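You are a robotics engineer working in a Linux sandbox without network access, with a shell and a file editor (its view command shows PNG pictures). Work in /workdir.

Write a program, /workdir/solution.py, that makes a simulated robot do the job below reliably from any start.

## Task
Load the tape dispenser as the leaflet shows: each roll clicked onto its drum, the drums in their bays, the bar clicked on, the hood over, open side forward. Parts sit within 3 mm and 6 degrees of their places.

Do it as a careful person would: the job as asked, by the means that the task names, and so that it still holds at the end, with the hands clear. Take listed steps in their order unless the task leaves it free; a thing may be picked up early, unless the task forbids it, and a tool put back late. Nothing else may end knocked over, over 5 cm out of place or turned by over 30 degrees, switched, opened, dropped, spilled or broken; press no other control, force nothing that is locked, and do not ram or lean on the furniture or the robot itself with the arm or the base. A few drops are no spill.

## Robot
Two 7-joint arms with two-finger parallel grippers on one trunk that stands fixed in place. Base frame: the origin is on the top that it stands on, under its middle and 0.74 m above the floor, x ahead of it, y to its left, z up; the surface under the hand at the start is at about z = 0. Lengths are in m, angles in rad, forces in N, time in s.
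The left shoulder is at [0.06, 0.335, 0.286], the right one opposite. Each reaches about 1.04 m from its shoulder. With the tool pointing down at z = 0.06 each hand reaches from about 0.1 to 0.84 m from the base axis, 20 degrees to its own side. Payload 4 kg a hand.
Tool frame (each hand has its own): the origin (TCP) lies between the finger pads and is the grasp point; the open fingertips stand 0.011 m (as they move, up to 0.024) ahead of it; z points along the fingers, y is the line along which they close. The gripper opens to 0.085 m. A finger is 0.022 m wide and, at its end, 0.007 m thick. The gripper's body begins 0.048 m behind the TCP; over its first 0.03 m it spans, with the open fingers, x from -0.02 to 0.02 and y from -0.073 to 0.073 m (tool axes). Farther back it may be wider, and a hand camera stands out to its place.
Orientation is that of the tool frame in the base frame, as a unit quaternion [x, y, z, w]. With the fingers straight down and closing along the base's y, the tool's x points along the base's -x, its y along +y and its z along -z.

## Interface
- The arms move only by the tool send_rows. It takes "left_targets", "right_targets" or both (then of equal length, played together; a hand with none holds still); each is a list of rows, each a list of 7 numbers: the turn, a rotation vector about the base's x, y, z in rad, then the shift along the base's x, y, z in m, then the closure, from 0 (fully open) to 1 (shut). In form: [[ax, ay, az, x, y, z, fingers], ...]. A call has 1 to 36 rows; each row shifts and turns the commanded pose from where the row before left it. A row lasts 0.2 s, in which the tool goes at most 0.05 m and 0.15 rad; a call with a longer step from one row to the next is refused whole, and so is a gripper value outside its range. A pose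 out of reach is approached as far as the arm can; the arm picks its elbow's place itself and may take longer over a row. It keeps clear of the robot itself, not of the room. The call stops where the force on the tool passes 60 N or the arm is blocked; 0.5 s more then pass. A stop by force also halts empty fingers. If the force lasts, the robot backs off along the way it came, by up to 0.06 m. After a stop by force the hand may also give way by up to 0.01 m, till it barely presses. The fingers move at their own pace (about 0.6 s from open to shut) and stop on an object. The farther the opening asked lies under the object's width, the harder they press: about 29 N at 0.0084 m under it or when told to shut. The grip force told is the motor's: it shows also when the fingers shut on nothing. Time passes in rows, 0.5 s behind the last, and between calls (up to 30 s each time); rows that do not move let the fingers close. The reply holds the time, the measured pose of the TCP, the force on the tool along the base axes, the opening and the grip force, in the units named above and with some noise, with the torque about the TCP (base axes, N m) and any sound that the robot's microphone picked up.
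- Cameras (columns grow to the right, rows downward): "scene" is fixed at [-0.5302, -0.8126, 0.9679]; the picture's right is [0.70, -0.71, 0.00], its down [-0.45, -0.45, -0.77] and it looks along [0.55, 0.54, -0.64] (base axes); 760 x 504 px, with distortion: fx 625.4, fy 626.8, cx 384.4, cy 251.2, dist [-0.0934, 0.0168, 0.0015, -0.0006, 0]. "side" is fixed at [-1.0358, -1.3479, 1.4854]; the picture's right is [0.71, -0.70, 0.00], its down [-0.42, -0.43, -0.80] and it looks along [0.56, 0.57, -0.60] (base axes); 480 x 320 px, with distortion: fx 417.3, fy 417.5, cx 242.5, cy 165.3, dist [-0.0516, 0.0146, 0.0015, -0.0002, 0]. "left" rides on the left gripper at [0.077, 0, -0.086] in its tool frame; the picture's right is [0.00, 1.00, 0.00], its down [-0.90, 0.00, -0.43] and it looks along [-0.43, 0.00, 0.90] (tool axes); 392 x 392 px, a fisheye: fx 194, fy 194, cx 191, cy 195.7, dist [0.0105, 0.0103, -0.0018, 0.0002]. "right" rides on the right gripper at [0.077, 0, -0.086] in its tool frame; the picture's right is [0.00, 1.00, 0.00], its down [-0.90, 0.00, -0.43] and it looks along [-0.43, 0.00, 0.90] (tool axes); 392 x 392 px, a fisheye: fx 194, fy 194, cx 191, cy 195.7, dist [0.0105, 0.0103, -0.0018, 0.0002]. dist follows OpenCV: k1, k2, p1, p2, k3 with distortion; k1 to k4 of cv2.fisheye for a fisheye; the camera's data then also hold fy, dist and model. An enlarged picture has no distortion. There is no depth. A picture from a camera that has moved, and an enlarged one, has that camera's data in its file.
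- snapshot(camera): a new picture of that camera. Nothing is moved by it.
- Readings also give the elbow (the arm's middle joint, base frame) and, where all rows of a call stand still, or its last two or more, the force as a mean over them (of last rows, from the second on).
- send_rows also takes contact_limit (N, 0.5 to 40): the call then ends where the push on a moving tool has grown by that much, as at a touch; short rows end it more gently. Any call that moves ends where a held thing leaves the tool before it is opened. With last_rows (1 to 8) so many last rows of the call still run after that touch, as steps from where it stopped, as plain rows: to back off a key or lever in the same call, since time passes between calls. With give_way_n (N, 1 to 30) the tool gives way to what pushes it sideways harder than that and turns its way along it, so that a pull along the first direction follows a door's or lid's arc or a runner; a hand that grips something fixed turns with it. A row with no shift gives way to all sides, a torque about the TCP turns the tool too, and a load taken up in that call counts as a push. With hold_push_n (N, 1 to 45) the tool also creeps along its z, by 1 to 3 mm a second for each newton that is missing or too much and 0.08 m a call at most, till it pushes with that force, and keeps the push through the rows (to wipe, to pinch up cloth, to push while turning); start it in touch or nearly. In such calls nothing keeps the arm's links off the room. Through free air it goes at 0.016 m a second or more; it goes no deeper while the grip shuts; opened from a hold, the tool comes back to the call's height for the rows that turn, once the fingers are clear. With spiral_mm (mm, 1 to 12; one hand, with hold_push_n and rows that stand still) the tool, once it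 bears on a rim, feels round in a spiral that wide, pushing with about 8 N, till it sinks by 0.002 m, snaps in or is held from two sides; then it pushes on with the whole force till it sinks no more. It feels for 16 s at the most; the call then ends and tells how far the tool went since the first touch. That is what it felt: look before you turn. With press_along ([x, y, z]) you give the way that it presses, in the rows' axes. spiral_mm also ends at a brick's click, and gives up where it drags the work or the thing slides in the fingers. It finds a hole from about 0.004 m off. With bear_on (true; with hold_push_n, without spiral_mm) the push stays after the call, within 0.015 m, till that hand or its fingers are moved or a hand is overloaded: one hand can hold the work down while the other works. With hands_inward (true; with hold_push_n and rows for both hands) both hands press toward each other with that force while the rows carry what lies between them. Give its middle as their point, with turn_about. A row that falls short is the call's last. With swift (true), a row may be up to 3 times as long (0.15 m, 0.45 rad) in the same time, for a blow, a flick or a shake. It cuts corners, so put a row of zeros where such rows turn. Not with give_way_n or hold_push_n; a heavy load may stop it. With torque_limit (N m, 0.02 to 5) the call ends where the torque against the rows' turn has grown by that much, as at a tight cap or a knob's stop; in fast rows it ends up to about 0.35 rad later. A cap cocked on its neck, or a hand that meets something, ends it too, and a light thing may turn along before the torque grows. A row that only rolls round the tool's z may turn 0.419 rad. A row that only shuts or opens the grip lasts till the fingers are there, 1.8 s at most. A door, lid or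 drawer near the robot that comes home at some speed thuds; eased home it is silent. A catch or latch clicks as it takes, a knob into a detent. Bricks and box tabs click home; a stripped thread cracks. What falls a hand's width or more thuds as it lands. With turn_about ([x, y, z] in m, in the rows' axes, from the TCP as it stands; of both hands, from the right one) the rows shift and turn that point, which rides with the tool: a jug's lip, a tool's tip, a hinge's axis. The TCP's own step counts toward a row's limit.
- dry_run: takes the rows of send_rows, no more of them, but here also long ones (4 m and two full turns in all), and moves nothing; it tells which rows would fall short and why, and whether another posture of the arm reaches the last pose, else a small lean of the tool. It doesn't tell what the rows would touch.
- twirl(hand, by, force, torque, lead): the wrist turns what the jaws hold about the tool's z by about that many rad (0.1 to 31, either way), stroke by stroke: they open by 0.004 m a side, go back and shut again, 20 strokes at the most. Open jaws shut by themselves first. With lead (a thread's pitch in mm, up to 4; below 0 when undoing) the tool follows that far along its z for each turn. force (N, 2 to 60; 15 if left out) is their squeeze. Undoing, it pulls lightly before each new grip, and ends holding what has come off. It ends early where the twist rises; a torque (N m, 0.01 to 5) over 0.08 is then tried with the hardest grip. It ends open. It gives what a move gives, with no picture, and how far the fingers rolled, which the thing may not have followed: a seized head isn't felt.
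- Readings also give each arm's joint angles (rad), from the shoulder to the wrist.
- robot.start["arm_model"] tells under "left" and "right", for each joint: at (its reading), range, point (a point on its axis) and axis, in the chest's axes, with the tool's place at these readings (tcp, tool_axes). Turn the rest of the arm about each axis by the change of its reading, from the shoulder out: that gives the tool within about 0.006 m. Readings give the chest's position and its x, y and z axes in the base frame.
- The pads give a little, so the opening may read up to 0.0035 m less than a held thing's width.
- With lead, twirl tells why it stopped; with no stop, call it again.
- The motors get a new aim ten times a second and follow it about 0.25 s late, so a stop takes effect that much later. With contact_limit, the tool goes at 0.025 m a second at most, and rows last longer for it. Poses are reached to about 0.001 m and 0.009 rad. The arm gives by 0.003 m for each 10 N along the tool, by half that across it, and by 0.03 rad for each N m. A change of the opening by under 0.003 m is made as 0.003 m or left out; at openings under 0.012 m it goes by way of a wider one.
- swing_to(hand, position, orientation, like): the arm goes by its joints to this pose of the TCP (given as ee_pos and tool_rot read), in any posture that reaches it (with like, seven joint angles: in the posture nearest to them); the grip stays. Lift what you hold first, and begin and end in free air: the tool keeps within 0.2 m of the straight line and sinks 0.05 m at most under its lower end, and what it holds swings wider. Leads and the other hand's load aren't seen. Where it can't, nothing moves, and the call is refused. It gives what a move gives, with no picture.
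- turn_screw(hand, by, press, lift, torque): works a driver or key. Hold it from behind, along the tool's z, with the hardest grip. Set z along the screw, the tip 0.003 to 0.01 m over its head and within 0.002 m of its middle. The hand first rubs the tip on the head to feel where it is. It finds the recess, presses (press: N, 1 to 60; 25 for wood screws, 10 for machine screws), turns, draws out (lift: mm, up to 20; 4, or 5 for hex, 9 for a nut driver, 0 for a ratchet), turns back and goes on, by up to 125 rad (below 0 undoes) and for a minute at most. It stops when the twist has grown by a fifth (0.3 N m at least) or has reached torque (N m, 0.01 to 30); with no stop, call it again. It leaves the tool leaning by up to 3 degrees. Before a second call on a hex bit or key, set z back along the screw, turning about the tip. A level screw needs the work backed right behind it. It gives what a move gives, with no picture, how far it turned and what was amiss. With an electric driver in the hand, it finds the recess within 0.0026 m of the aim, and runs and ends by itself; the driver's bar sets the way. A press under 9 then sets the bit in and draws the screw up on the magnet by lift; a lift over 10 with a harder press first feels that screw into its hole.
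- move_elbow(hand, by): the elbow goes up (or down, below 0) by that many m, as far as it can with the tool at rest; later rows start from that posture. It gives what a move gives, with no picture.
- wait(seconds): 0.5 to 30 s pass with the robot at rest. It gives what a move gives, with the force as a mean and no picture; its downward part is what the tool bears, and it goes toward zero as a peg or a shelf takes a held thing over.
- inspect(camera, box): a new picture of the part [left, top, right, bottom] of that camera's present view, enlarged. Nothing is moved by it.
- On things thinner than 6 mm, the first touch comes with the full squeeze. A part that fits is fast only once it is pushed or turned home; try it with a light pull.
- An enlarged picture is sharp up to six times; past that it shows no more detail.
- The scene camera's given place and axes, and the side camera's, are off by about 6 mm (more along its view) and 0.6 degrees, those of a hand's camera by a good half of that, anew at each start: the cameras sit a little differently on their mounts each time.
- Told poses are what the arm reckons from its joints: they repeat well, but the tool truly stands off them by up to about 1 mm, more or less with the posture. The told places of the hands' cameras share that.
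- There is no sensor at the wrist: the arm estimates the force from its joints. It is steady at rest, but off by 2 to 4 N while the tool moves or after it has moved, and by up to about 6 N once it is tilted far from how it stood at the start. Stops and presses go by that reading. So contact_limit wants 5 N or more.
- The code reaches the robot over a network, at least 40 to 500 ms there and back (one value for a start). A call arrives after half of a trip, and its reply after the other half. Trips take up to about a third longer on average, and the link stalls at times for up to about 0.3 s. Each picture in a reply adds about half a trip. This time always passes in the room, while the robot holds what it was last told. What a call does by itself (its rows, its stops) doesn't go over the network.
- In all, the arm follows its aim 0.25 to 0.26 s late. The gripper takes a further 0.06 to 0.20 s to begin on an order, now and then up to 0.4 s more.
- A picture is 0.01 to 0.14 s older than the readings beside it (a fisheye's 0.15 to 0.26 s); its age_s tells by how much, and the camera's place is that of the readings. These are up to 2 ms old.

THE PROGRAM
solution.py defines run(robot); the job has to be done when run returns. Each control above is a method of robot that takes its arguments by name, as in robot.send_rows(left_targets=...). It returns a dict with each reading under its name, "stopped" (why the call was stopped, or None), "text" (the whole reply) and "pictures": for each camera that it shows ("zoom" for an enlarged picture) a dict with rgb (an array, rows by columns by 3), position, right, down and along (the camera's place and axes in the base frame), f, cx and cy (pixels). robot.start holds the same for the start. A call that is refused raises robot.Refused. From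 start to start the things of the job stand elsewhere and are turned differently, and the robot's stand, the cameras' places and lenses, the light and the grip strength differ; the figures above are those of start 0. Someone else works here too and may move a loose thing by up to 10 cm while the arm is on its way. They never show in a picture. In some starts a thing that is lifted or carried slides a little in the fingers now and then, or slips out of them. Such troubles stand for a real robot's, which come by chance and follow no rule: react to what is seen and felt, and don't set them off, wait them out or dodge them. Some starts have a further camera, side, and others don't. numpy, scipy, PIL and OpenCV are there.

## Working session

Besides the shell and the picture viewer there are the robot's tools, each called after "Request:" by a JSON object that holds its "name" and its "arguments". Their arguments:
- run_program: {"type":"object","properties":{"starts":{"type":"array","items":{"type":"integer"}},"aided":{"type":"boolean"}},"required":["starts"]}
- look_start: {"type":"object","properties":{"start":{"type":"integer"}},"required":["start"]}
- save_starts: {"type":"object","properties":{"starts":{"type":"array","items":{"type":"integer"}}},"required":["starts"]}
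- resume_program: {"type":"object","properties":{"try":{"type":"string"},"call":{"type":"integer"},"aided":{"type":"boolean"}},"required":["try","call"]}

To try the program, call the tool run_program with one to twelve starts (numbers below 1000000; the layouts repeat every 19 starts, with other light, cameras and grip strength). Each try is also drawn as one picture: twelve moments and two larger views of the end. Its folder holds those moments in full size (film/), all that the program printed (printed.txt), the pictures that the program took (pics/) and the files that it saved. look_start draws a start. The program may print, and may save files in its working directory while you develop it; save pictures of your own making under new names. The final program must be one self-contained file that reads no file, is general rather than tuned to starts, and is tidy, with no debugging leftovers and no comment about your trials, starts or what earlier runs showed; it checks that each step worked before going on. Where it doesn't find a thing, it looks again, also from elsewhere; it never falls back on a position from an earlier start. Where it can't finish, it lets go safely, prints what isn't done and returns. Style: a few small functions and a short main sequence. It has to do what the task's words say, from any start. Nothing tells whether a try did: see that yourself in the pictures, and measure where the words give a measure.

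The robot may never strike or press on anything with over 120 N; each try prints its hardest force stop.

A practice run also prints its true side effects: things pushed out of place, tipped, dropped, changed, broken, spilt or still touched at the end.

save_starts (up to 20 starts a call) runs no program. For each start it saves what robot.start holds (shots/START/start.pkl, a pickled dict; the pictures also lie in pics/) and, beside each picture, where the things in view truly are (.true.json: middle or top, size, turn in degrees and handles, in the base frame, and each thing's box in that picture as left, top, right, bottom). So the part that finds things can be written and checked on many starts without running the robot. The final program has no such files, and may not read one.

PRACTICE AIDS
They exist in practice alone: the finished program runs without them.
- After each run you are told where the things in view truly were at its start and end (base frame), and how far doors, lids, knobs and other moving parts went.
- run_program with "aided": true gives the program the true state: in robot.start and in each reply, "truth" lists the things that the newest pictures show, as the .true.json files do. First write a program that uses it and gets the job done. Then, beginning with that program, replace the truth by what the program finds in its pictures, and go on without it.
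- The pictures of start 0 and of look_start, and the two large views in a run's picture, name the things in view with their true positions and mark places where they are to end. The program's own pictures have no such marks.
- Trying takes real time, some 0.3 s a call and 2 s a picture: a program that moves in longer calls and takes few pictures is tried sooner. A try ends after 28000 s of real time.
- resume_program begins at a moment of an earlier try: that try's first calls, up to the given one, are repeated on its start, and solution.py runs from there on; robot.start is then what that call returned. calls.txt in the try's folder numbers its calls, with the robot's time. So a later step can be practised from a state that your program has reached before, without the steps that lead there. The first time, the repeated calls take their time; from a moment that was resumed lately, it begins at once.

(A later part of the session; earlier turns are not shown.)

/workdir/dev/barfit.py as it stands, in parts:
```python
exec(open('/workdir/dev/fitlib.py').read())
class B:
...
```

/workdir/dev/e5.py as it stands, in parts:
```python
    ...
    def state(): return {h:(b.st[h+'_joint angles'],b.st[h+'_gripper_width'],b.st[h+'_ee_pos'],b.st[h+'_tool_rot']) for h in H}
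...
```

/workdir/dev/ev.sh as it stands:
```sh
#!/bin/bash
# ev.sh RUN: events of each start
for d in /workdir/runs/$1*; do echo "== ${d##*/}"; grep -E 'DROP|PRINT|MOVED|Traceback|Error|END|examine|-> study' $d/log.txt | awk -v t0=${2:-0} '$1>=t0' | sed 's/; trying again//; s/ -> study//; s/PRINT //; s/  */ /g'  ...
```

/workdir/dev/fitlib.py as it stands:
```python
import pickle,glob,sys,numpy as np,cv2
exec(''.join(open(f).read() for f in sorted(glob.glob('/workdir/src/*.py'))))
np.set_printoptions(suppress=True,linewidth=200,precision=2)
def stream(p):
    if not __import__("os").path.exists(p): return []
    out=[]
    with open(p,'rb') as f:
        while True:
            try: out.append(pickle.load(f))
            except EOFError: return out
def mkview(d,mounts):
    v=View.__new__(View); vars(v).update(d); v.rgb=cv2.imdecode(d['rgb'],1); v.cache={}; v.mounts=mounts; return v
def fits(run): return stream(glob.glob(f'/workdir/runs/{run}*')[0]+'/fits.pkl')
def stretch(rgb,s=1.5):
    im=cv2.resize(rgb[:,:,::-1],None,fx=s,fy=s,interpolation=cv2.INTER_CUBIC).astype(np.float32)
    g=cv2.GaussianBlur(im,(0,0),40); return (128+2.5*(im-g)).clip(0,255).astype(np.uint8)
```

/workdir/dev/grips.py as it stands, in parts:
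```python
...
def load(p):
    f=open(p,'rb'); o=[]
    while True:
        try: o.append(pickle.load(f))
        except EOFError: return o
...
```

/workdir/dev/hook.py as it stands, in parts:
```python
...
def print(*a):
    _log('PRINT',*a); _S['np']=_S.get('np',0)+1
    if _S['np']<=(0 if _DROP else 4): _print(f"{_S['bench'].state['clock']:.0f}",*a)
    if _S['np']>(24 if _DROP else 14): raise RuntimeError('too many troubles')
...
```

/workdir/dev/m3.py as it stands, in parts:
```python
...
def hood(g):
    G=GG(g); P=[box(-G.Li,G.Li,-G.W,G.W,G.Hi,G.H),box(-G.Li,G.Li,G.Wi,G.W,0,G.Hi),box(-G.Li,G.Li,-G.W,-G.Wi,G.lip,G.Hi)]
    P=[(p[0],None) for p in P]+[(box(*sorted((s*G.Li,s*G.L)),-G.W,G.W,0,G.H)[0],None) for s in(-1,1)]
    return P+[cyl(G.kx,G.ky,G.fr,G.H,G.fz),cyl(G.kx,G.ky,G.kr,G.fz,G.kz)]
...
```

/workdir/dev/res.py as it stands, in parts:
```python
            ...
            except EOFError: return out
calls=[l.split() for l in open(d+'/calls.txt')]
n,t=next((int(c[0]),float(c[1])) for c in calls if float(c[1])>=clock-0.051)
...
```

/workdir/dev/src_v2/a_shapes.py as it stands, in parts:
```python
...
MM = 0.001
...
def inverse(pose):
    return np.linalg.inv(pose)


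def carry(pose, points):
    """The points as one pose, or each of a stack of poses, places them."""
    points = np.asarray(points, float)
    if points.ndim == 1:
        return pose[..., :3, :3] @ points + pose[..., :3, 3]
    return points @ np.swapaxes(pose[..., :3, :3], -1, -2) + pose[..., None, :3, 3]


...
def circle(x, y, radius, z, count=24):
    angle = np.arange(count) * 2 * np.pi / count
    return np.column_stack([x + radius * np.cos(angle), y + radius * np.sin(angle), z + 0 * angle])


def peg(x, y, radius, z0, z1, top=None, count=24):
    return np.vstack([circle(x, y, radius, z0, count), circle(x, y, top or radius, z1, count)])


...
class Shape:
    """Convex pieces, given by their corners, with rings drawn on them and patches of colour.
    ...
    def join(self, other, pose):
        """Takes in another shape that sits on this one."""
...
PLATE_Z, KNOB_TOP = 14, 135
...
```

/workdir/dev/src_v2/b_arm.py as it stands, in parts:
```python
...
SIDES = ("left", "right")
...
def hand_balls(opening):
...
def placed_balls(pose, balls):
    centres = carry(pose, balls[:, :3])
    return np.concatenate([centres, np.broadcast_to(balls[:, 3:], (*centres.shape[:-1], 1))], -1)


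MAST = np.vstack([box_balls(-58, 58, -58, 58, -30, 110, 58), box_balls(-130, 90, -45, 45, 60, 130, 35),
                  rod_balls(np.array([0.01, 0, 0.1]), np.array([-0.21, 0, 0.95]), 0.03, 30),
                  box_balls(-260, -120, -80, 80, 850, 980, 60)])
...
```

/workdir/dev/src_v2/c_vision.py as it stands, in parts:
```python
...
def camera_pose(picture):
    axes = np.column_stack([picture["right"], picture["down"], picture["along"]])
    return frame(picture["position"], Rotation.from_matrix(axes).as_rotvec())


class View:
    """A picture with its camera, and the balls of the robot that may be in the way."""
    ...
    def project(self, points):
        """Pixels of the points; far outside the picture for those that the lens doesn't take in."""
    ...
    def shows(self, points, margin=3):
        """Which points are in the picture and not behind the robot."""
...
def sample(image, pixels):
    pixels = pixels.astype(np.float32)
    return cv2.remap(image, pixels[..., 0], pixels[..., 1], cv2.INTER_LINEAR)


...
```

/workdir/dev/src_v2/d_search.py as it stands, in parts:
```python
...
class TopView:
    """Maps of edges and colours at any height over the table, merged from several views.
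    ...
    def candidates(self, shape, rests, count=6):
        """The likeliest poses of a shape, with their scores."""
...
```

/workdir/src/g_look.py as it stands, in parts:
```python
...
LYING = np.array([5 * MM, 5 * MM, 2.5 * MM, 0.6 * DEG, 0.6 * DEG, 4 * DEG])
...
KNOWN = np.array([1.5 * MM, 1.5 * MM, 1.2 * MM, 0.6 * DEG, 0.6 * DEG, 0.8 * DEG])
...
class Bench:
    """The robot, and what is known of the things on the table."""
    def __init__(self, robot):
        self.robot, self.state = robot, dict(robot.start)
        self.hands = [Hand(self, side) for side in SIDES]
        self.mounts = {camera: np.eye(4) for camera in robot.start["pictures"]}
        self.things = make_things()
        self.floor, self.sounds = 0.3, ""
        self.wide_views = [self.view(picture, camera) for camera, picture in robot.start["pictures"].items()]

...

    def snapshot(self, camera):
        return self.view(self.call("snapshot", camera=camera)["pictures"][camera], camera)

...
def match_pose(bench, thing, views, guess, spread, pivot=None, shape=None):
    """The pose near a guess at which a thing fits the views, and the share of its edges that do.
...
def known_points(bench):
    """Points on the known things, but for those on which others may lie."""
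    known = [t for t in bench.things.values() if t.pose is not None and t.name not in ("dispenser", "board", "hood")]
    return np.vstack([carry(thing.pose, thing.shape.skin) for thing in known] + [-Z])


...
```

```bash
cd /workdir; grep -v -E 'travel|\* [lr]|open_side_votes|judge $' runs/062_start122/log.txt | cut -c1-170 | awk '$1>95' | head -60
```

```text
   96.6   fit#18 dispenser l1 share 0.63 d [ 1.54 -1.05  0.23] 0.2deg err [ 1.25 -4.22 -4.06] tilt 0.8/0 yaw 175.9/176.0 0.1s
   96.6  -> calibrate [ 0.78  1.47 -4.85] [-0.05  0.07 -0.17]
   96.6 calibrate right
   99.7   fit#19 dispenser r1 share 0.72 d [-3.69 -1.31 -2.95] 0.3deg err [-3.49 -1.89 -3.05] tilt 0.5/0 yaw 176.1/176.0 0.1s
  108.6   fit#20 dispenser r1 share 0.67 d [2.33 6.49 1.81] 0.9deg err [-1.16  4.59 -1.24] tilt 0.5/0 yaw 176.0/176.0 0.1s
  123.2   fit#21 dispenser r1 share 0.60 d [ 1.47 -9.23  1.99] 1.1deg err [ 0.31 -4.64  0.75] tilt 0.6/0 yaw 175.7/176.0 0.1s
  131.2   fit#22 dispenser r1 share 0.66 d [-4.41  6.02 -2.39] 0.8deg err [-4.1   1.38 -1.64] tilt 0.6/0 yaw 176.2/176.0 0.1s
  137.8   fit#23 dispenser r1 share 0.68 d [ 8.23 -1.16  0.22] 1.4deg err [ 4.13  0.22 -1.42] tilt 0.8/0 yaw 176.0/176.0 0.1s
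  137.8  -> calibrate [ 3.06 -1.81 -3.9 ] [-0.51  0.05  0.15]
  141.3   MOVED leaflet [  -9. 1227.    0.]
  144.1   MOVED leaflet [    9. -1227.     0.]
  148.6   MOVED leaflet [  -9. 1227.    0.]
  148.6   MOVED leaflet [    9. -1227.     0.]
  148.6   MOVED leaflet [  -9. 1227.    0.]
  153.4   MOVED leaflet [    9. -1227.     0.]
  153.4   cands [(0.419, 0.61, 0.23), (0.067, 0.65, 0.28), (0.062, 0.38, 0.07), (0.059, 0.4, 0.0)] 1.8s
  153.4   cands [(0.417, 0.4, 0.02), (0.226, 0.4, -0.05), (0.203, 0.4, 0.1), (0.077, 0.4, -0.16)] 2.7s
  153.4 study board [0.6  0.28 0.01]
  162.9   fit#24 board l1 share 0.27 d [-1.19  0.64  0.14] 1.8deg err [202.47 259.67   0.14] tilt 0.0/0 yaw 91.8/-90.0 0.0s
  162.9  -> judge 0.27 0.27
  170.6   fit#25 board l2 share 0.09 d [-0.    0.73  0.23] 0.4deg err [203.65 259.76   0.23] tilt 0.0/0 yaw 89.6/-90.0 0.1s
  170.6  -> judge 0.09 0.09
  170.6  -> study False
  170.6 study board [0.69 0.29 0.01]
  173.1   fit#26 board l1 share 0.36 d [-3.34  0.36 -0.27] 4.6deg err [288.31 267.44  -0.27] tilt 0.0/0 yaw 90.0/-90.0 0.1s
  173.1  -> judge 0.36 0.36
  177.2   fit#27 board l2 share 0.38 d [-3.65  0.61 -0.08] 4.6deg err [288.01 267.69  -0.08] tilt 0.1/0 yaw 90.0/-90.0 0.1s
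  177.2  -> judge 0.38 0.38
  182.6   fit#28 board l3 share 0.28 d [-3.04  0.56 -2.3 ] 4.6deg err [288.61 267.65  -2.3 ] tilt 0.1/0 yaw 90.0/-90.0 0.1s
  182.6  -> judge 0.28 0.28
  182.6  -> study False
  182.6 study board [0.68 0.35 0.01]
  185.8   fit#29 board l1 share 0.10 d [ 6.35 -1.21  0.33] 9.1deg err [294.01 325.85   0.33] tilt 0.0/0 yaw 83.2/-90.0 0.1s
  185.8  -> judge 0.10 0.10
  189.8   fit#30 board l2 share 0.06 d [ 5.33 -0.02  0.21] 8.5deg err [292.99 327.03   0.21] tilt 0.0/0 yaw 83.8/-90.0 0.1s
  189.8  -> judge 0.06 0.06
  189.8  -> study False
  189.8   cands [(0.343, 0.37, -0.56), (0.105, 0.3, 0.79), (0.092, 0.57, -0.95), (0.091, -0.04, 0.72)] 3.1s
  189.8 study hood [0.3  0.79 0.07]
  197.7   MOVED leaflet [  -9. 1227.    0.]
  197.7   MOVED leaflet [    9. -1227.     0.]
  197.7   MOVED leaflet [  -9. 1227.    0.]
  202.6   MOVED leaflet [    9. -1227.     0.]
  202.6   MOVED leaflet [  -9. 1227.    0.]
  202.6   MOVED leaflet [    9. -1227.     0.]
  202.6   MOVED leaflet [  -9. 1227.    0.]
  202.6   fit#31 hood l2 share 0.11 d [  1.81 -16.61   0.52] 8.0deg err [ -63.16 1332.09    0.02] tilt 0.2/0 yaw -1.2/-5.0 0.1s
  202.6  -> judge 0.11 0.01
  202.6  -> study False
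  202.6 study hood [-0.04  0.72  0.07]
  206.1   MOVED leaflet [    9. -1227.     0.]
  209.7   fit#32 hood l2 share 0.13 d [-5.67  5.92  0.18] 1.5deg err [-418.36 1290.93   -0.32] tilt 0.1/0 yaw 90.2/-5.0 0.1s
  209.7  -> judge 0.13 0.00
  209.7  -> study False
  209.7 study hood [0.26 0.78 0.07]
  212.8   MOVED leaflet [  -9. 1227.    0.]
  212.8   MOVED leaflet [    9. -1227.     0.]
  212.8   MOVED leaflet [  -9. 1227.    0.]
  212.8   MOVED leaflet [    9. -1227.     0.]
  216.6   MOVED leaflet [  -9. 1227.    0.]
```

```bash
cd /workdir && grep -E 'cands|fit#.* (leaflet|dispenser) ' runs/062_start122/log.txt | head -16 | cut -c1-170; cat > /tmp/a.py <<'E'
exec(open('dev/fitlib.py').read())
for d in sorted(glob.glob('runs/0[3-6]*')):
    try:
        with open(d+'/state.pkl','rb') as f:
            pickle.load(f)
            for k in range(60): s=pickle.load(f)
    except Exception as e: continue
    L,D=s['things']['leaflet'][0],s['things']['dispenser'][0]
    if L is None or D is None: continue
    p=carry(inverse(L),D[:3,3])
    if not(abs(p[0])<.2 and -.45<p[1]<-.15): print(d,p)
E
python3 /tmp/a.py
```

```text
   44.6   cands [(0.288, 0.6, -0.3), (0.197, 0.53, -0.28), (0.164, 0.7, -0.33), (0.162, 0.59, -0.16)] 5.8s
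   44.6   fit#1 leaflet r8 share 0.54 d [-0.62 -8.07 -3.24] 0.5deg err [ 0.1  -1.41 -3.24] tilt 0.3/0 yaw -89.2/-89.0 0.2s
   44.6   fit#2 leaflet r8 share 0.17 d [-5.81 -8.67 -0.72] 7.3deg err [-74.53  14.43  -0.72] tilt 0.2/0 yaw 83.1/-89.0 0.2s
   44.6   fit#3 leaflet r8 share 0.26 d [-1.78 17.03 -1.05] 0.3deg err [101.51  -7.87  -1.05] tilt 0.2/0 yaw 90.6/-89.0 0.2s
   44.6   fit#4 leaflet r8 share 0.24 d [-0.09 -6.81 -1.87] 0.5deg err [ -3.37 139.84  -1.87] tilt 0.5/0 yaw -88.9/-89.0 0.2s
   44.6   fit#5 leaflet r8 share 0.31 d [ 0.28  7.11 -1.66] 1.4deg err [   1.   -133.76   -1.66] tilt 0.6/0 yaw -89.2/-89.0 0.2s
   44.6   fit#6 leaflet r8 share 0.92 d [ 0.56  0.39 -0.17] 0.6deg err [  -6.72 1223.53   -0.17] tilt 0.2/0 yaw -89.9/-89.0 0.1s
   44.6   cands [(0.24, 0.32, -0.28), (0.04, 0.36, -0.17), (0.012, 0.42, -0.54), (0.009, 0.62, 0.02)] 5.8s
   44.6   fit#7 dispenser r8 share 0.37 d [-2.43  0.52 -8.28] 1.4deg err [-1.03 -4.06 -8.28] tilt 0.3/0 yaw 175.9/176.0 0.5s
   44.6   fit#8 dispenser r8 share 0.11 d [-1.64  0.97 -2.48] 8.4deg err [ 37.65 112.3   -2.48] tilt 0.1/0 yaw -99.0/176.0 0.5s
   44.6   fit#9 dispenser r8 share 0.05 d [ 2.41  7.04 -0.7 ] 3.0deg err [  97.08 -256.12   -0.7 ] tilt 0.2/0 yaw 78.3/176.0 0.4s
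   44.6   fit#10 dispenser r8 share 0.05 d [-13.07  -3.95   1.09] 0.2deg err [289.38 297.56   1.09] tilt 0.2/0 yaw 86.0/176.0 0.5s
   44.6   fit#11 dispenser r8 share 0.11 d [-1.05 -8.97  0.68] 3.2deg err [ 194.57 -126.65    0.68] tilt 0.4/0 yaw -88.2/176.0 0.5s
   44.6   fit#12 dispenser r8 share 0.16 d [-0.66  2.49 -1.04] 2.9deg err [265.55  12.48  -1.04] tilt 0.4/0 yaw 91.2/176.0 0.4s
   64.2   fit#13 dispenser l1 share 0.73 d [-0.97  2.5   3.81] 0.1deg err [-2.   -1.56 -4.47] tilt 0.4/0 yaw 175.9/176.0 0.1s
   64.2   fit#14 dispenser l1 share 0.24 d [-0.99  2.43  2.94] 0.0deg err [-2.01 -1.63 -5.34] tilt 0.4/0 yaw -4.1/176.0 0.1s
runs/044_start54 [-0.04 -0.01 -0.  ]
runs/062_start122 [ 1.2  -0.27  0.  ]
```

```bash
cd /workdir && cat > /tmp/a.py <<'E'
import glob,re,numpy as np
R={'leaflet':[],'dispenser':[]}
for d in sorted(glob.glob('runs/0[4-6]*')):
    try: L=open(d+'/log.txt').read().split('\n')
    except: continue
    c=None;seen=set()
    for i,l in enumerate(L[:80]):
        if ' cands ' in l and 'fit#' in L[i+1]:
            name=L[i+1].split()[2]
            if name not in R or name in seen: continue
            seen.add(name)
            sc=[x[0] for x in eval(l[l.index('['):l.rindex(']')+1])]
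            F=[]
            for k in range(6):
                m=re.search(name+r' \w+ share (\S+) d .*err \[(.*?)\] tilt \S+ yaw (\S+)/(\S+)',L[i+1+k])
                if not m: break
                e=np.array(m[2].split(),float);dy=abs((float(m[3])-float(m[4])+180)%360-180)
                F.append((sc[min(k,len(sc)-1)]*float(m[1])**2,float(m[1]),np.linalg.norm(e[:2]),dy))
            if not F: continue
            F=[f for f in F if name=='dispenser' or f[2]<700] or F
            F.sort(reverse=True)
            R[name].append((round(F[0][0]/max(F[1][0],1e-9),1) if len(F)>1 else 99,F[0][1],round(F[0][2]),round(F[0][3]),d[5:]))
for k,v in R.items():
    print(k,len(v)); print(sorted(v)[:8]); print(' wrong',[x for x in v if x[2]>30 or x[3]>10])
E
python3 /tmp/a.py
```

```text
leaflet 67
[(1.0, 0.34, 1, 2, '044_start59'), (1.0, 0.42, 6, 1, '047_start66'), (1.0, 0.46, 2, 0, '059_start111'), (1.0, 0.54, 2, 0, '059_start113'), (1.0, 0.56, 2, 0, '047_start69'), (1.1, 0.52, 3, 0, '062_start127'), (1.1, 0.55, 4, 0, '051_start88'), (1.1, 0.6, 1, 0, '048_start79')]
 wrong []
dispenser 68
[(2.7, 0.38, 4, 0, '047_start69'), (2.7, 0.43, 3, 0, '051_start88'), (4.9, 0.15, 8, 180, '044_start52'), (5.7, 0.29, 6, 1, '047_start66'), (6.0, 0.28, 1, 1, '045_start63'), (6.1, 0.29, 0, 0, '062_start123'), (6.3, 0.27, 5, 0, '053_start108'), (6.8, 0.37, 4, 0, '062_start127')]
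 wrong [(4.9, 0.15, 8, 180, '044_start52')]
```

```bash
cd /workdir && for s in 120 121 123 124 125 126 127; do dev/ev.sh 062_start$s | grep -v 'MOVED leaflet' | uniq -f1 -c | cut -c5-110 | head -16; done
```

```text
  1 == 062_start120
  1 
  1  221.6 DROP hood 14.662365722091149
  1  224.3 the hood slipped out
  1  249.7 examine hood [ 0.34 -0.5 0.07] T
  1  297.0 DROP hood -14.727130489503201
  1  299.8 the hood slipped out
  1  322.9 examine hood [ 0.2 -0.59 0.06] T
  1  428.9 END cpu 73.117542572 rss 387
  1 == 062_start121
  1 
  1  243.7 DROP hood 20.894733522021063
  1  246.7 the hood slipped out
  1  275.9 examine hood [-0.04 0.14 0.13] F
  1  304.9 examine hood [-0.04 0.06 0.1 ] F
  1  337.7 examine hood [-0. -0.14 0.13] F
  1  429.3 examine hood [-0.03 0.07 0.1 ] F
  1  450.4 examine hood [-0.13 0.08 0.1 ] T
 10  491.2 no free way for the right arm
  1  763.0 no free way for the left arm
  2  779.3 no free way for the right arm
  2  798.8 no free way for the left arm
  2  829.8 no free way for the right arm
  2  852.4 no free way for the left arm
  2  883.5 no free way for the right arm
  1 == 062_start123
  1 
  1  220.0 DROP hood 22.700802725708893
  1  222.7 the hood slipped out
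  1  242.3 examine hood [0.11 0.09 0.1 ] F
  1  261.5 examine hood [ 0.1 -0.02 0.06] F
  1  283.3 examine hood [ 0.07 -0.13 0.1 ] F
  1  329.2 examine hood [0.11 0.05 0.13] F
  1  349.7 examine hood [0.22 0.11 0.14] F
  1  369.1 examine hood [ 0.09 -0.25 0.13] F
  1  444.9 examine hood [ 0.3 -0.55 0.07] T
  1  489.8 the hood isn't where it was F
  1  533.2 examine hood [ 0.15 -0.56 0.06] F
  1  568.0 examine hood [ 0.52 -0.56 0.06] F
  1  586.5 examine hood [ 0.48 -0.56 0.06] T
  1  612.5 the hood isn't where it was F
  1 == 062_start124
  1 
  1  239.2 DROP hood 17.15336216731879
  1  242.3 the hood slipped out
  1  260.8 examine hood [ 0.12 -0.06 0.13] F
  1  278.2 examine hood [ 0.1 -0.09 0.13] F
  1  297.0 examine hood [0.18 0.02 0.13] F
  1  352.6 examine hood [ 0.08 -0.13 0.13] F
  1  371.5 examine hood [ 0.42 -0.43 0.13] F
  1  391.7 examine hood [ 0.11 -0.02 0.13] F
  1  456.3 examine hood [ 0.25 -0.3 0.06] T
  1  593.9 END cpu 120.766426813 rss 379
  1 == 062_start125
  1 
  1  215.5 examine hood [0.14 1.02 0.06] F
  1  246.9 examine hood [0.45 0.02 0.07] T
  1  296.7 DROP hood -20.85864892559244
  1  299.5 the hood slipped out
  1  318.9 examine hood [ 0.43 -0.06 0.07] T
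  1  360.4 DROP hood 21.865209018410585
  1  363.6 the hood slipped out
  1  394.1 examine hood [ 0.19 -0.02 0.13] F
  1  413.4 examine hood [0.41 0.13 0.06] F
  1  428.9 examine hood [0.45 0.06 0.06] T
 10  456.9 no way to carry the hood to its place T
  1  569.3 Traceback (most recent call last):
  1  569.3 END cpu 168.983436789 rss 462
  1 == 062_start126
  1 
  1  210.9 DROP hood 13.886102143690831
  1  213.6 the hood slipped out
  1  237.3 examine hood [ 0.06 -0.11 0.13] F
  1  261.3 examine hood [0.14 0.04 0.1 ] F
  1  282.3 examine hood [ 0.49 -0.13 0.06] T
 11  303.7 no way to carry the hood to its place T
  1  303.7 Traceback (most recent call last):
  1  303.7 END cpu 146.240671527 rss 381
  1 == 062_start127
  1 
  1  183.7 the fingers missed the hood F
  1  220.5 examine hood [ 0.43 -0.2 0.07] T
  1  256.7 DROP hood -12.355862679201415
  1  259.3 the hood slipped out
  1  289.2 examine hood [0.14 0.07 0.1 ] F
  1  305.8 examine hood [0.2 0.08 0.13] F
  1  327.6 examine hood [ 0.15 -0.02 0.1 ] F
  1  375.7 examine hood [ 0.19 -0.03 0.1 ] F
  1  398.0 examine hood [ 0.14 -0.09 0.11] F
  1  417.5 examine hood [ 0.18 -0.1 0.14] F
  1  484.2 examine hood [ 0.12 -0.07 0.07] F
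  1  517.6 examine hood [0.49 0.65 0.06] F
  1  539.9 Traceback (most recent call last):
  1  539.9 END cpu 129.092033767 rss 386
```

```bash
cd /workdir && F() { grep -v -E 'travel|\* [lr]|open_side_votes|judge $|MOVED' runs/062_start$1/log.txt | awk -v a=$2 -v b=$3 '$1>=a && $1<=b' | cut -c1-150; }; F 120 355 385 | head -30; echo; F 124 490 545 | head -32; echo;  F 125 160 216 | grep -E 'hood|cands|judge' | head -12; echo; F 123 444 490 | tail -22 | awk '!/fit#/ || NR%3==0'
```

```text
  358.3   fit#68 hood r1 share 0.55 d [-0.99 -1.47 -0.86] 1.8deg err [0.83 0.04 0.28] tilt 86.7/87 yaw -72.3/-72.0 0.1s
  358.3   fit#69 hood r1 share 0.59 d [ 0.09 -0.78  0.64] 3.8deg err [1.91 0.73 1.78] tilt 84.7/87 yaw -71.8/-72.0 0.1s
  358.3   fit#70 hood r1 share 0.59 d [ 0.1  -0.71  0.77] 4.0deg err [1.92 0.8  1.9 ] tilt 84.6/87 yaw -71.7/-72.0 0.1s
  361.1   fit#71 hood r1 share 0.62 d [-0.34 -0.17 -1.98] 1.6deg err [ 1.57  0.55 -0.2 ] tilt 86.2/87 yaw -72.1/-72.0 0.1s
  361.1   fit#72 hood r1 share 0.60 d [-0.26 -0.22 -1.86] 2.1deg err [ 1.65  0.51 -0.08] tilt 86.7/87 yaw -72.1/-72.0 0.1s
  361.1   fit#73 hood r1 share 0.60 d [-0.25 -0.22 -1.84] 2.1deg err [ 1.66  0.51 -0.06] tilt 86.7/87 yaw -72.1/-72.0 0.1s
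  364.6   hold off [-0.04 -0.33 -0.41] [-1.98  0.89  0.05  2.   -0.71  1.19 -0.23]
  366.0   width right 36.0/0.1 -> 19.5/34.0
  370.3   fit#74 hood r1 share 0.17 d [-1.38 -0.44 -9.71] 6.6deg err [41.39 12.06 41.7 ] tilt 79.3/12 yaw -72.7/-70.0 0.1s
  370.3   fit#75 hood r1 share 0.21 d [-1.18  0.17 -4.09] 3.4deg err [40.42 12.3  36.8 ] tilt 72.7/12 yaw -72.8/-70.0 0.1s
  370.3   fit#76 hood r1 share 0.21 d [0.4  1.37 0.65] 2.2deg err [39.11 12.55 31.39] tilt 65.9/12 yaw -72.7/-70.0 0.1s
  370.3   fit#77 hood r1 share 0.20 d [2.38 0.28 4.18] 2.6deg err [36.57  9.98 25.46] tilt 58.0/12 yaw -74.5/-70.0 0.1s
  370.3   fit#78 hood r1 share 0.19 d [2.69 0.09 1.78] 1.6deg err [30.87  7.83 14.57] tilt 45.5/12 yaw -75.5/-70.0 0.1s
  370.3   fit#79 hood r1 share 0.26 d [-0.94 -3.77  0.21] 4.0deg err [19.92  1.56  5.73] tilt 33.3/12 yaw -75.3/-70.0 0.1s
  370.3   fit#80 hood r1 share 0.49 d [-14.53  -3.37  -2.82] 15.4deg err [-2.08 -0.79 -3.11] tilt 10.6/12 yaw -72.7/-70.0 0.1s
  370.3   fit#81 hood r1 share 0.51 d [-5.48 -0.42  1.35] 5.8deg err [-2.27 -0.86 -3.14] tilt 10.6/12 yaw -72.9/-70.0 0.1s
  370.3   fit#82 hood r1 share 0.52 d [4.03 2.66 3.75] 5.1deg err [-2.56 -0.99 -3.18] tilt 10.4/12 yaw -73.0/-70.0 0.1s
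  370.3   fit#83 hood r1 share 0.52 d [13.44  5.73  4.23] 14.5deg err [-3.2  -1.21 -3.31] tilt 10.2/12 yaw -73.2/-70.0 0.1s
  370.3 put hood right
  379.1 locate_load 19.2 33.6
  379.1   fit#84 hood r1 share 0.40 d [ 0.07 -1.92  2.11] 0.2deg err [ 1.24 -4.78 -0.73] tilt 0.3/1 yaw 2.9/7.0 0.1s
  379.1   fit#85 hood r1 share 0.43 d [ 0.05 -2.14  2.26] 0.3deg err [ 1.22 -5.   -0.59] tilt 0.3/1 yaw 2.8/7.0 0.1s
  379.1   fit#86 hood r1 share 0.55 d [-0.65  0.57  2.28] 2.4deg err [ 0.52 -2.29 -0.57] tilt 1.9/1 yaw 4.6/7.0 0.1s
  379.1   fit#87 hood r1 share 0.57 d [-0.55 -0.29  2.42] 2.2deg err [ 0.62 -3.15 -0.43] tilt 1.7/1 yaw 4.4/7.0 0.1s
  379.1   fit#88 dispenser r1 share 0.64 d [ 0.67 -0.09 -0.16] 0.3deg err [ 0.14 -0.2  -0.08] tilt 0.4/0 yaw 3.0/3.0 0.1s
  379.1   fit#89 dispenser r1 share 0.64 d [ 0.68 -0.08 -0.17] 0.4deg err [ 0.14 -0.2  -0.09] tilt 0.4/0 yaw 3.0/3.0 0.1s
  383.6 sink off [-0.15 -0.34 44.58] [0.05 0.19 0.1 ]

  498.7   fit#123 hood r4 share 0.50 d [-0.28 -0.74 -0.74] 0.8deg err [0.13 1.71 0.81] tilt 90.3/90 yaw -13.7/166.0 0.2s
  498.7  -> judge 0.50 0.12
  511.2   fit#124 hood r5 share 0.50 d [-0.32 -0.86 -0.82] 1.0deg err [0.08 1.59 0.73] tilt 90.1/90 yaw -13.8/166.0 0.2s
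  511.2  -> judge 0.50 0.12
  511.2  -> study True
  511.2   offsets hood 369.2 -19.7 150.1
  511.2 pick hood
  514.4   width right 0.0/28.9 -> 36.0/0.0
  523.2   fit#125 hood r1 share 0.44 d [-0.09  0.53 -0.05] 0.5deg err [-0.01  2.11  0.68] tilt 89.8/90 yaw 165.9/166.0 0.1s
  523.2   fit#126 hood r1 share 0.46 d [-0.06  0.63 -0.21] 0.8deg err [0.02 2.21 0.52] tilt 89.6/90 yaw 165.8/166.0 0.1s
  523.2   fit#127 hood r1 share 0.46 d [-0.05  0.58 -0.17] 0.7deg err [0.03 2.16 0.56] tilt 89.6/90 yaw 165.8/166.0 0.1s
  526.1   fit#128 hood r1 share 0.49 d [-0.27 -0.09 -0.14] 0.2deg err [-0.28  2.02  0.54] tilt 89.7/90 yaw 166.0/166.0 0.1s
  526.1   fit#129 hood r1 share 0.49 d [-0.28 -0.1  -0.17] 0.2deg err [-0.29  2.01  0.51] tilt 89.7/90 yaw 166.0/166.0 0.1s
  526.1   fit#130 hood r1 share 0.49 d [-0.27 -0.1  -0.17] 0.2deg err [-0.29  2.01  0.51] tilt 89.7/90 yaw 166.0/166.0 0.1s
  529.8   hold off [-0.36 -0.23 -0.65] [-1.25  0.93 -0.    2.27 -0.63  1.    0.12]
  531.0   width right 36.0/0.1 -> 19.7/37.5
  535.4   fit#131 hood r1 share 0.23 d [-0.49 -1.41 -9.02] 6.5deg err [ 0.03  7.46 17.93] tilt 83.0/60 yaw 166.5/166.0 0.1s
  535.4   fit#132 hood r1 share 0.42 d [ -0.41  -5.31 -16.53] 17.7deg err [ 0.02  3.18 -0.12] tilt 61.9/60 yaw 166.4/166.0 0.1s
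  535.4   fit#133 hood r1 share 0.43 d [-0.08 -2.95 -6.61] 8.5deg err [-0.19  3.4  -0.51] tilt 61.1/60 yaw 166.9/166.0 0.1s
  535.4   fit#134 hood r1 share 0.57 d [ 1.36 -0.92  3.06] 1.7deg err [ 0.28  1.57 -0.6 ] tilt 59.7/60 yaw 166.5/166.0 0.1s
  535.4   fit#135 hood r1 share 0.47 d [ 2.43  4.71 10.31] 8.2deg err [-0.02  1.76 -2.29] tilt 57.6/60 yaw 167.2/166.0 0.1s
  535.4   fit#136 hood r1 share 0.31 d [ 3.75  8.09 11.35] 11.3deg err [-0.42 -1.72 -9.08] tilt 50.7/60 yaw 167.4/166.0 0.1s
  535.4   fit#137 hood r1 share 0.23 d [2.6  8.91 9.17] 11.4deg err [ -3.6   -8.98 -17.73] tilt 40.8/60 yaw 169.8/166.0 0.1s
  535.4   fit#138 hood r1 share 0.16 d [ 2.57 10.37  7.76] 12.3deg err [ -5.91 -16.55 -24.06] tilt 31.5/60 yaw 171.5/166.0 0.1s
  535.4   fit#139 hood r1 share 0.18 d [2.59 4.47 3.91] 5.2deg err [ -8.33 -32.19 -31.16] tilt 14.5/60 yaw 170.4/166.0 0.1s
  535.4   fit#140 hood r1 share 0.22 d [ 5.74 -0.06  4.78] 5.9deg err [ -7.73 -46.85 -31.73] tilt 5.8/60 yaw 170.4/166.0 0.1s
  535.4 put hood right

  162.0  -> judge 1.00 1.00
  162.0   cands [(0.208, 0.36, 0.73), (0.042, 0.38, 0.68), (0.025, 0.61, 0.87), (0.025, 0.55, 0.86)] 3.0s
  167.2  -> judge 0.85 0.85
  167.2   cands [(0.544, 0.1, 0.71), (0.311, 0.16, 0.55), (0.218, 0.21, 0.08), (0.06, -0.04, 0.96)] 0.0s
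  167.2  -> judge 0.76 0.28
  167.2   cands [(0.152, 0.38, 0.63), (0.024, 0.32, 0.64), (0.011, 0.54, 0.92), (0.011, 0.56, 0.72)] 1.1s
  170.8  -> judge 0.87 0.87
  170.8   cands [(0.462, 0.1, 0.72), (0.393, 0.16, 0.56), (0.268, 0.21, 0.07), (0.05, -0.04, 0.95)] 0.6s
  175.2  -> judge 1.00 0.34
  175.2   cands [(0.101, 0.39, 0.53), (0.018, 0.31, -0.56), (0.015, 0.44, -0.57), (0.014, 0.52, -0.56)] 1.6s
  180.4  -> judge 0.77 0.77
  180.4   cands [(0.386, 0.1, 0.72), (0.319, 0.21, 0.07), (0.242, 0.16, 0.56), (0.036, -0.03, 0.96)] 0.0s

  480.5   fit#110 hood r3 share 0.46 d [-0.38  2.27  6.87] 6.7deg err [-167.38 -453.4     3.19] tilt 95.3/90 yaw -0.1/-84.0 0.1s
  480.5   fit#113 hood r3 share 0.48 d [ 2.44 -0.74  0.66] 2.7deg err [-175.1  -453.37    2.88] tilt 95.3/90 yaw -0.1/-84.0 0.1s
  480.5   fit#116 hood r3 share 0.55 d [ 4.78 -0.95  1.24] 2.7deg err [-186.91 -453.67    6.34] tilt 96.5/90 yaw -0.1/-84.0 0.2s
  480.5 study hood [ 0.3  -0.56  0.06]
  480.5  -> judge 0.55 0.03
  480.5  -> study True
  480.5   offsets hood 679.4 -20.1 96.6
  480.5 pick hood
  486.0   width right 0.0/29.7 -> 36.0/0.0
  489.8   fit#119 hood r1 share 0.25 d [ 0.56 -1.43 -1.27] 1.3deg err [-204.67 -455.14    5.18] tilt 97.8/90 yaw -179.8/-84.0 0.1s
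  489.8 PRINT the hood isn't where it was; trying again
  489.8 find hood
  489.8 study hood [ 0.3  -0.56  0.06]
```

```bash
cd /workdir && cat > dev/tops.py <<'E'
exec(open('/workdir/dev/fitlib.py').read())
import json,types
def bench_at(run,t):
    d=glob.glob(f'/workdir/runs/{run}*')[0]; S=stream(d+'/state.pkl'); start=S[0]; st=[s for s in S[1:] if s['clock']<=t][-1]
    start={**start,'pictures':{c:{**p,'rgb':np.zeros(p['rgb'],np.uint8)} for c,p in start['pictures'].items()}}
    b=Bench(types.SimpleNamespace(start=start)); b.mounts.update(st['mounts']); b.floor=st['floor']
    for n,(p,s) in st['things'].items(): b.things[n].pose,b.things[n].sure,b.things[n].identified=p,s,True
    return b
def wide(run,b,t,n=4):
    d=glob.glob(f'/workdir/runs/{run}*')[0]
    pc=[c for c in (l.split() for l in open(d+'/calls.txt')) if c[3] in('snapshot','inspect')]
    files=[f for f in sorted(glob.glob(d+'/pics/*.png'),key=lambda f:int(f.split('/')[-1].split('_')[0])) if not f.split('/')[-1].startswith('000')]
    out=[]
    for c,f in [(c,f) for c,f in zip(pc,files) if float(c[1])>t and 'zoom' not in f][:n]:
        p=json.load(open(f[:-4]+'.json')); p['rgb']=cv2.imread(f)[:,:,::-1].copy(); cam=f[:-4].split('_')[-1]; h=b.hands[SIDES.index(cam)]
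        body=np.vstack([MAST,*[k.chain.column for k in b.hands],placed_balls(camera_pose(p)@inverse(h.eye),hand_balls(0.03))])
        out.append(View(p,cam,b.mounts,body))
    return out
def first_fit_truth(run,name,t):
    d=glob.glob(f'/workdir/runs/{run}*')[0]
    n=next(int(l.split()[1][4:]) for l in open(d+'/log.txt') if 'fit#' in l and name in l and float(l.split()[0])>t+15)
    return next(f for f in fits(run) if f['n']==n)['truth']
CASES=[('059_start111',1043.1),('059_start118',1919.5),('062_start120',224.3),('062_start120',299.8),('062_start121',246.7),('062_start123',222.7),('062_start124',242.3),('062_start125',299.5),('062_start125',363.6),('062_start126',213.6),('062_start127',259.3)]
E
cat > /tmp/a.py <<'E'
exec(open('/workdir/dev/tops.py').read())
D=[]
for run,t in CASES:
    b=bench_at(run,t-4); hood=b.things['hood']; felt=hood.pose; hood.pose=None
    V=wide(run,b,t); tr=first_fit_truth(run,'hood',t); D.append((run,t,felt,tr))
    spot=carry(felt,hood.middle)
    top=TopView(V,spot[:2]+[[-.3],[.3]],known_points(b))
    print(run,'truth',tr['centre'],tr['tilt'],tr['yaw'],'from',spot,np.degrees(np.arctan2(felt[1,0],felt[0,0])).round())
    for s,p in top.candidates(hood.shape,hood.rests,6):
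        q,sh=match_pose(b,hood,V,p,LYING); e=np.linalg.norm(carry(q,hood.middle)-tr['centre'])
        print(f'    {s:.3f} share {sh:.2f} -> {s*sh*sh*100:.2f} err {e*1000:.0f} tilt {np.degrees(np.arccos(q[2,2])):.0f}','TRUE' if e<.015 else '')
pickle.dump(D,open('dev/toppled.pkl','wb'))
E
time python3 /tmp/a.py
```

```text
059_start111 truth [0.337, -0.59, 0.055] 90 -7.0 from [ 0.35 -0.49  0.07] -7.0
    0.134 share 0.46 -> 2.89 err 3 tilt 90 TRUE
    0.074 share 0.25 -> 0.47 err 261 tilt 91 
    0.072 share 0.21 -> 0.32 err 414 tilt 0 
    0.069 share 0.18 -> 0.23 err 110 tilt 90 
    0.069 share 0.23 -> 0.38 err 285 tilt 91 
    0.062 share 0.24 -> 0.35 err 191 tilt 89 
059_start118 truth [0.491, -0.377, 0.055] 90 -11.0 from [ 0.52 -0.25  0.09] -16.0
    0.111 share 0.29 -> 0.91 err 288 tilt 0 
    0.102 share 0.40 -> 1.61 err 2 tilt 90 TRUE
    0.102 share 0.19 -> 0.37 err 170 tilt 90 
    0.095 share 0.21 -> 0.44 err 433 tilt 90 
    0.082 share 0.22 -> 0.39 err 203 tilt 90 
    0.081 share 0.20 -> 0.33 err 168 tilt 90 
062_start120 truth [0.34, -0.508, 0.068] 0 -68.0 from [ 0.3  -0.52  0.2 ] -88.0
    0.359 share 0.64 -> 14.82 err 1 tilt 1 TRUE
    0.076 share 0.17 -> 0.23 err 298 tilt 0 
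    0.075 share 0.18 -> 0.24 err 259 tilt 90 
    0.070 share 0.15 -> 0.17 err 176 tilt 90 
    0.053 share 0.25 -> 0.32 err 139 tilt 90 
    0.052 share 0.19 -> 0.20 err 317 tilt 90 
062_start120 truth [0.199, -0.588, 0.063] 87 -72.0 from [ 0.34 -0.51  0.2 ] -68.0
    0.148 share 0.37 -> 2.01 err 394 tilt 89 
    0.138 share 0.35 -> 1.71 err 2 tilt 90 TRUE
    0.122 share 0.24 -> 0.69 err 333 tilt 90 
    0.115 share 0.18 -> 0.39 err 123 tilt 90 
    0.109 share 0.21 -> 0.46 err 152 tilt 90 
    0.103 share 0.08 -> 0.06 err 196 tilt 90 
062_start121 truth [-0.016, 0.1, 0.086] 151 -155.0 from [0.18 0.15 0.2 ] 116.0
    0.091 share 0.10 -> 0.10 err 466 tilt 90 
    0.080 share 0.05 -> 0.02 err 547 tilt 90 
    0.072 share 0.22 -> 0.34 err 143 tilt 90 
    0.068 share 0.10 -> 0.07 err 508 tilt 90 
    0.063 share 0.16 -> 0.15 err 405 tilt 0 
    0.059 share 0.18 -> 0.19 err 66 tilt 0 
062_start123 truth [0.506, -0.108, 0.055] 90 -84.0 from [ 0.35 -0.09  0.2 ] -91.0
    0.108 share 0.14 -> 0.21 err 419 tilt 90 
    0.100 share 0.13 -> 0.17 err 413 tilt 90 
    0.087 share 0.16 -> 0.22 err 393 tilt 0 
    0.079 share 0.22 -> 0.37 err 295 tilt 90 
    0.078 share 0.27 -> 0.57 err 249 tilt 90 
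    0.069 share 0.07 -> 0.03 err 532 tilt 0 
062_start124 truth [0.258, -0.304, 0.061] 90 166.0 from [ 0.36 -0.2   0.2 ] 147.0
    0.120 share 0.36 -> 1.59 err 1 tilt 90 TRUE
    0.100 share 0.14 -> 0.21 err 375 tilt 90 
    0.095 share 0.19 -> 0.36 err 112 tilt 90 
    0.092 share 0.09 -> 0.07 err 74 tilt 90 
    0.072 share 0.17 -> 0.21 err 381 tilt 90 
    0.070 share 0.11 -> 0.08 err 85 tilt 90 
062_start125 truth [0.432, -0.053, 0.068] 0 -12.0 from [0.45 0.03 0.2 ] -13.0
    0.355 share 0.58 -> 12.04 err 1 tilt 0 TRUE
    0.169 share 0.30 -> 1.48 err 251 tilt 90 
    0.136 share 0.16 -> 0.33 err 240 tilt 90 
    0.128 share 0.10 -> 0.12 err 333 tilt 90 
    0.125 share 0.20 -> 0.51 err 197 tilt 90 
    0.108 share 0.14 -> 0.20 err 273 tilt 90 
062_start125 truth [0.448, 0.058, 0.055] 90 -12.0 from [ 0.43 -0.05  0.2 ] -12.0
    0.157 share 0.09 -> 0.13 err 77 tilt 90 
    0.148 share 0.47 -> 3.28 err 2 tilt 90 TRUE
    0.118 share 0.26 -> 0.78 err 365 tilt 91 
    0.096 share 0.17 -> 0.27 err 87 tilt 90 
    0.089 share 0.12 -> 0.13 err 317 tilt 90 
    0.088 share 0.13 -> 0.15 err 285 tilt 90 
062_start126 truth [0.494, -0.126, 0.055] 90 -105.0 from [ 0.35 -0.14  0.2 ] -86.0
    0.125 share 0.57 -> 3.99 err 3 tilt 90 TRUE
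    0.091 share 0.14 -> 0.18 err 361 tilt 90 
    0.087 share 0.14 -> 0.17 err 408 tilt 90 
    0.078 share 0.17 -> 0.23 err 372 tilt 89 
    0.075 share 0.48 -> 1.70 err 86 tilt 90 
    0.071 share 0.19 -> 0.25 err 323 tilt 90 
062_start127 truth [0.244, -0.275, 0.055] 90 -60.0 from [ 0.43 -0.2   0.09] -85.0
    0.112 share 0.18 -> 0.36 err 373 tilt 90 
    0.090 share 0.13 -> 0.16 err 384 tilt 90 
    0.084 share 0.15 -> 0.19 err 303 tilt 90 
    0.083 share 0.17 -> 0.23 err 303 tilt 91 
    0.083 share 0.13 -> 0.14 err 391 tilt 90 
    0.081 share 0.28 -> 0.63 err 241 tilt 90 
real	0m39.184s
user	0m41.204s
sys	0m1.506s
```

```bash
cd /workdir && cat > /tmp/a.py <<'E'
exec(open('/workdir/dev/tops.py').read())
knob=Shape([peg(0, 0, 11.5, 112, 115), peg(0, 0, 9.5, 115, KNOB_TOP)],{},step=4)
for run in ['060_start111','062_start120','062_start121','062_start123','062_start124','062_start125','062_start126','062_start127','051_start88','051_start90']:
    b=bench_at(run,1e9); seen=set(); out=[]
    for f in fits(run):
        if f['name']!='hood' or len(f['views'])<2 or f['share']<0.42 or not f['truth']: continue
        hood=b.things['hood']; c=carry(f['pose'],hood.middle); e=np.linalg.norm(c-f['truth']['centre']); key=(tuple((c/0.02).round()),len(f['views']))
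        if key in seen: continue
        seen.add(key)
        for n,p in f['things'].items(): b.things[n].pose=p
        V=[mkview(v,f['mounts']) for v in f['views']]
        ks=match_pose(b,hood,V,f['pose'],KNOWN*.3,shape=knob)[1]
        dark=[]
        for v in V:
            pts=carry(f['pose'],np.array([[0,0,124.],*circle(0,0,22,124,8)])*MM)
            if v.shows(pts).all():
                g=np.log(sample(v.rgb.astype(np.float32).mean(2),v.project(pts)[None])[0]+8); dark.append(np.median(g[1:])-g[0])
        out.append(f"{'T' if e<.012 else 'FALSE'} t{np.degrees(np.arccos(f['pose'][2,2])):.0f} {f['share']:.2f}/{ks:.2f}")
    print(run,'; '.join(out))
E
time python3 /tmp/a.py
```

```text
060_start111 T t90 0.57/0.54
062_start120 T t0 0.60/0.41; T t1 0.69/0.63; T t88 0.59/0.43
062_start121 T t0 0.70/0.58; FALSE t95 0.56/0.15; FALSE t95 0.54/0.13
062_start123 T t0 0.79/0.68; FALSE t97 0.55/0.16; FALSE t95 0.43/0.16; FALSE t97 0.54/0.15; FALSE t94 0.44/0.21; FALSE t94 0.47/0.13; FALSE t94 0.43/0.10; FALSE t103 0.42/0.03; FALSE t99 0.64/0.42; FALSE t99 0.58/0.32; FALSE t96 0.48/0.17; FALSE t96 0.45/0.14; FALSE t96 0.47/0.19; FALSE t91 0.48/0.17; FALSE t82 0.48/0.00; FALSE t113 0.48/0.16; FALSE t98 0.55/0.38; FALSE t116 0.46/0.16; FALSE t117 0.47/0.18; FALSE t96 0.73/0.50
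062_start124 T t1 0.78/0.64; FALSE t84 0.44/0.12; FALSE t83 0.47/0.21; T t91 0.48/0.58; T t90 0.50/0.63; T t90 0.50/0.64
062_start125 T t1 0.66/0.69; T t1 0.61/0.70; T t90 0.55/0.56; T t90 0.62/0.55
062_start126 T t0 0.85/0.68; T t90 0.58/0.48; T t90 0.60/0.35
062_start127 T t0 0.71/0.64; T t0 0.67/0.65; FALSE t82 0.46/0.03; FALSE t113 0.54/0.14; FALSE t113 0.56/0.17; FALSE t113 0.58/0.20; FALSE t113 0.54/0.14
051_start88 T t0 0.82/0.63
051_start90 T t0 0.77/0.68
real	0m17.396s
user	0m16.600s
sys	0m0.435s
```

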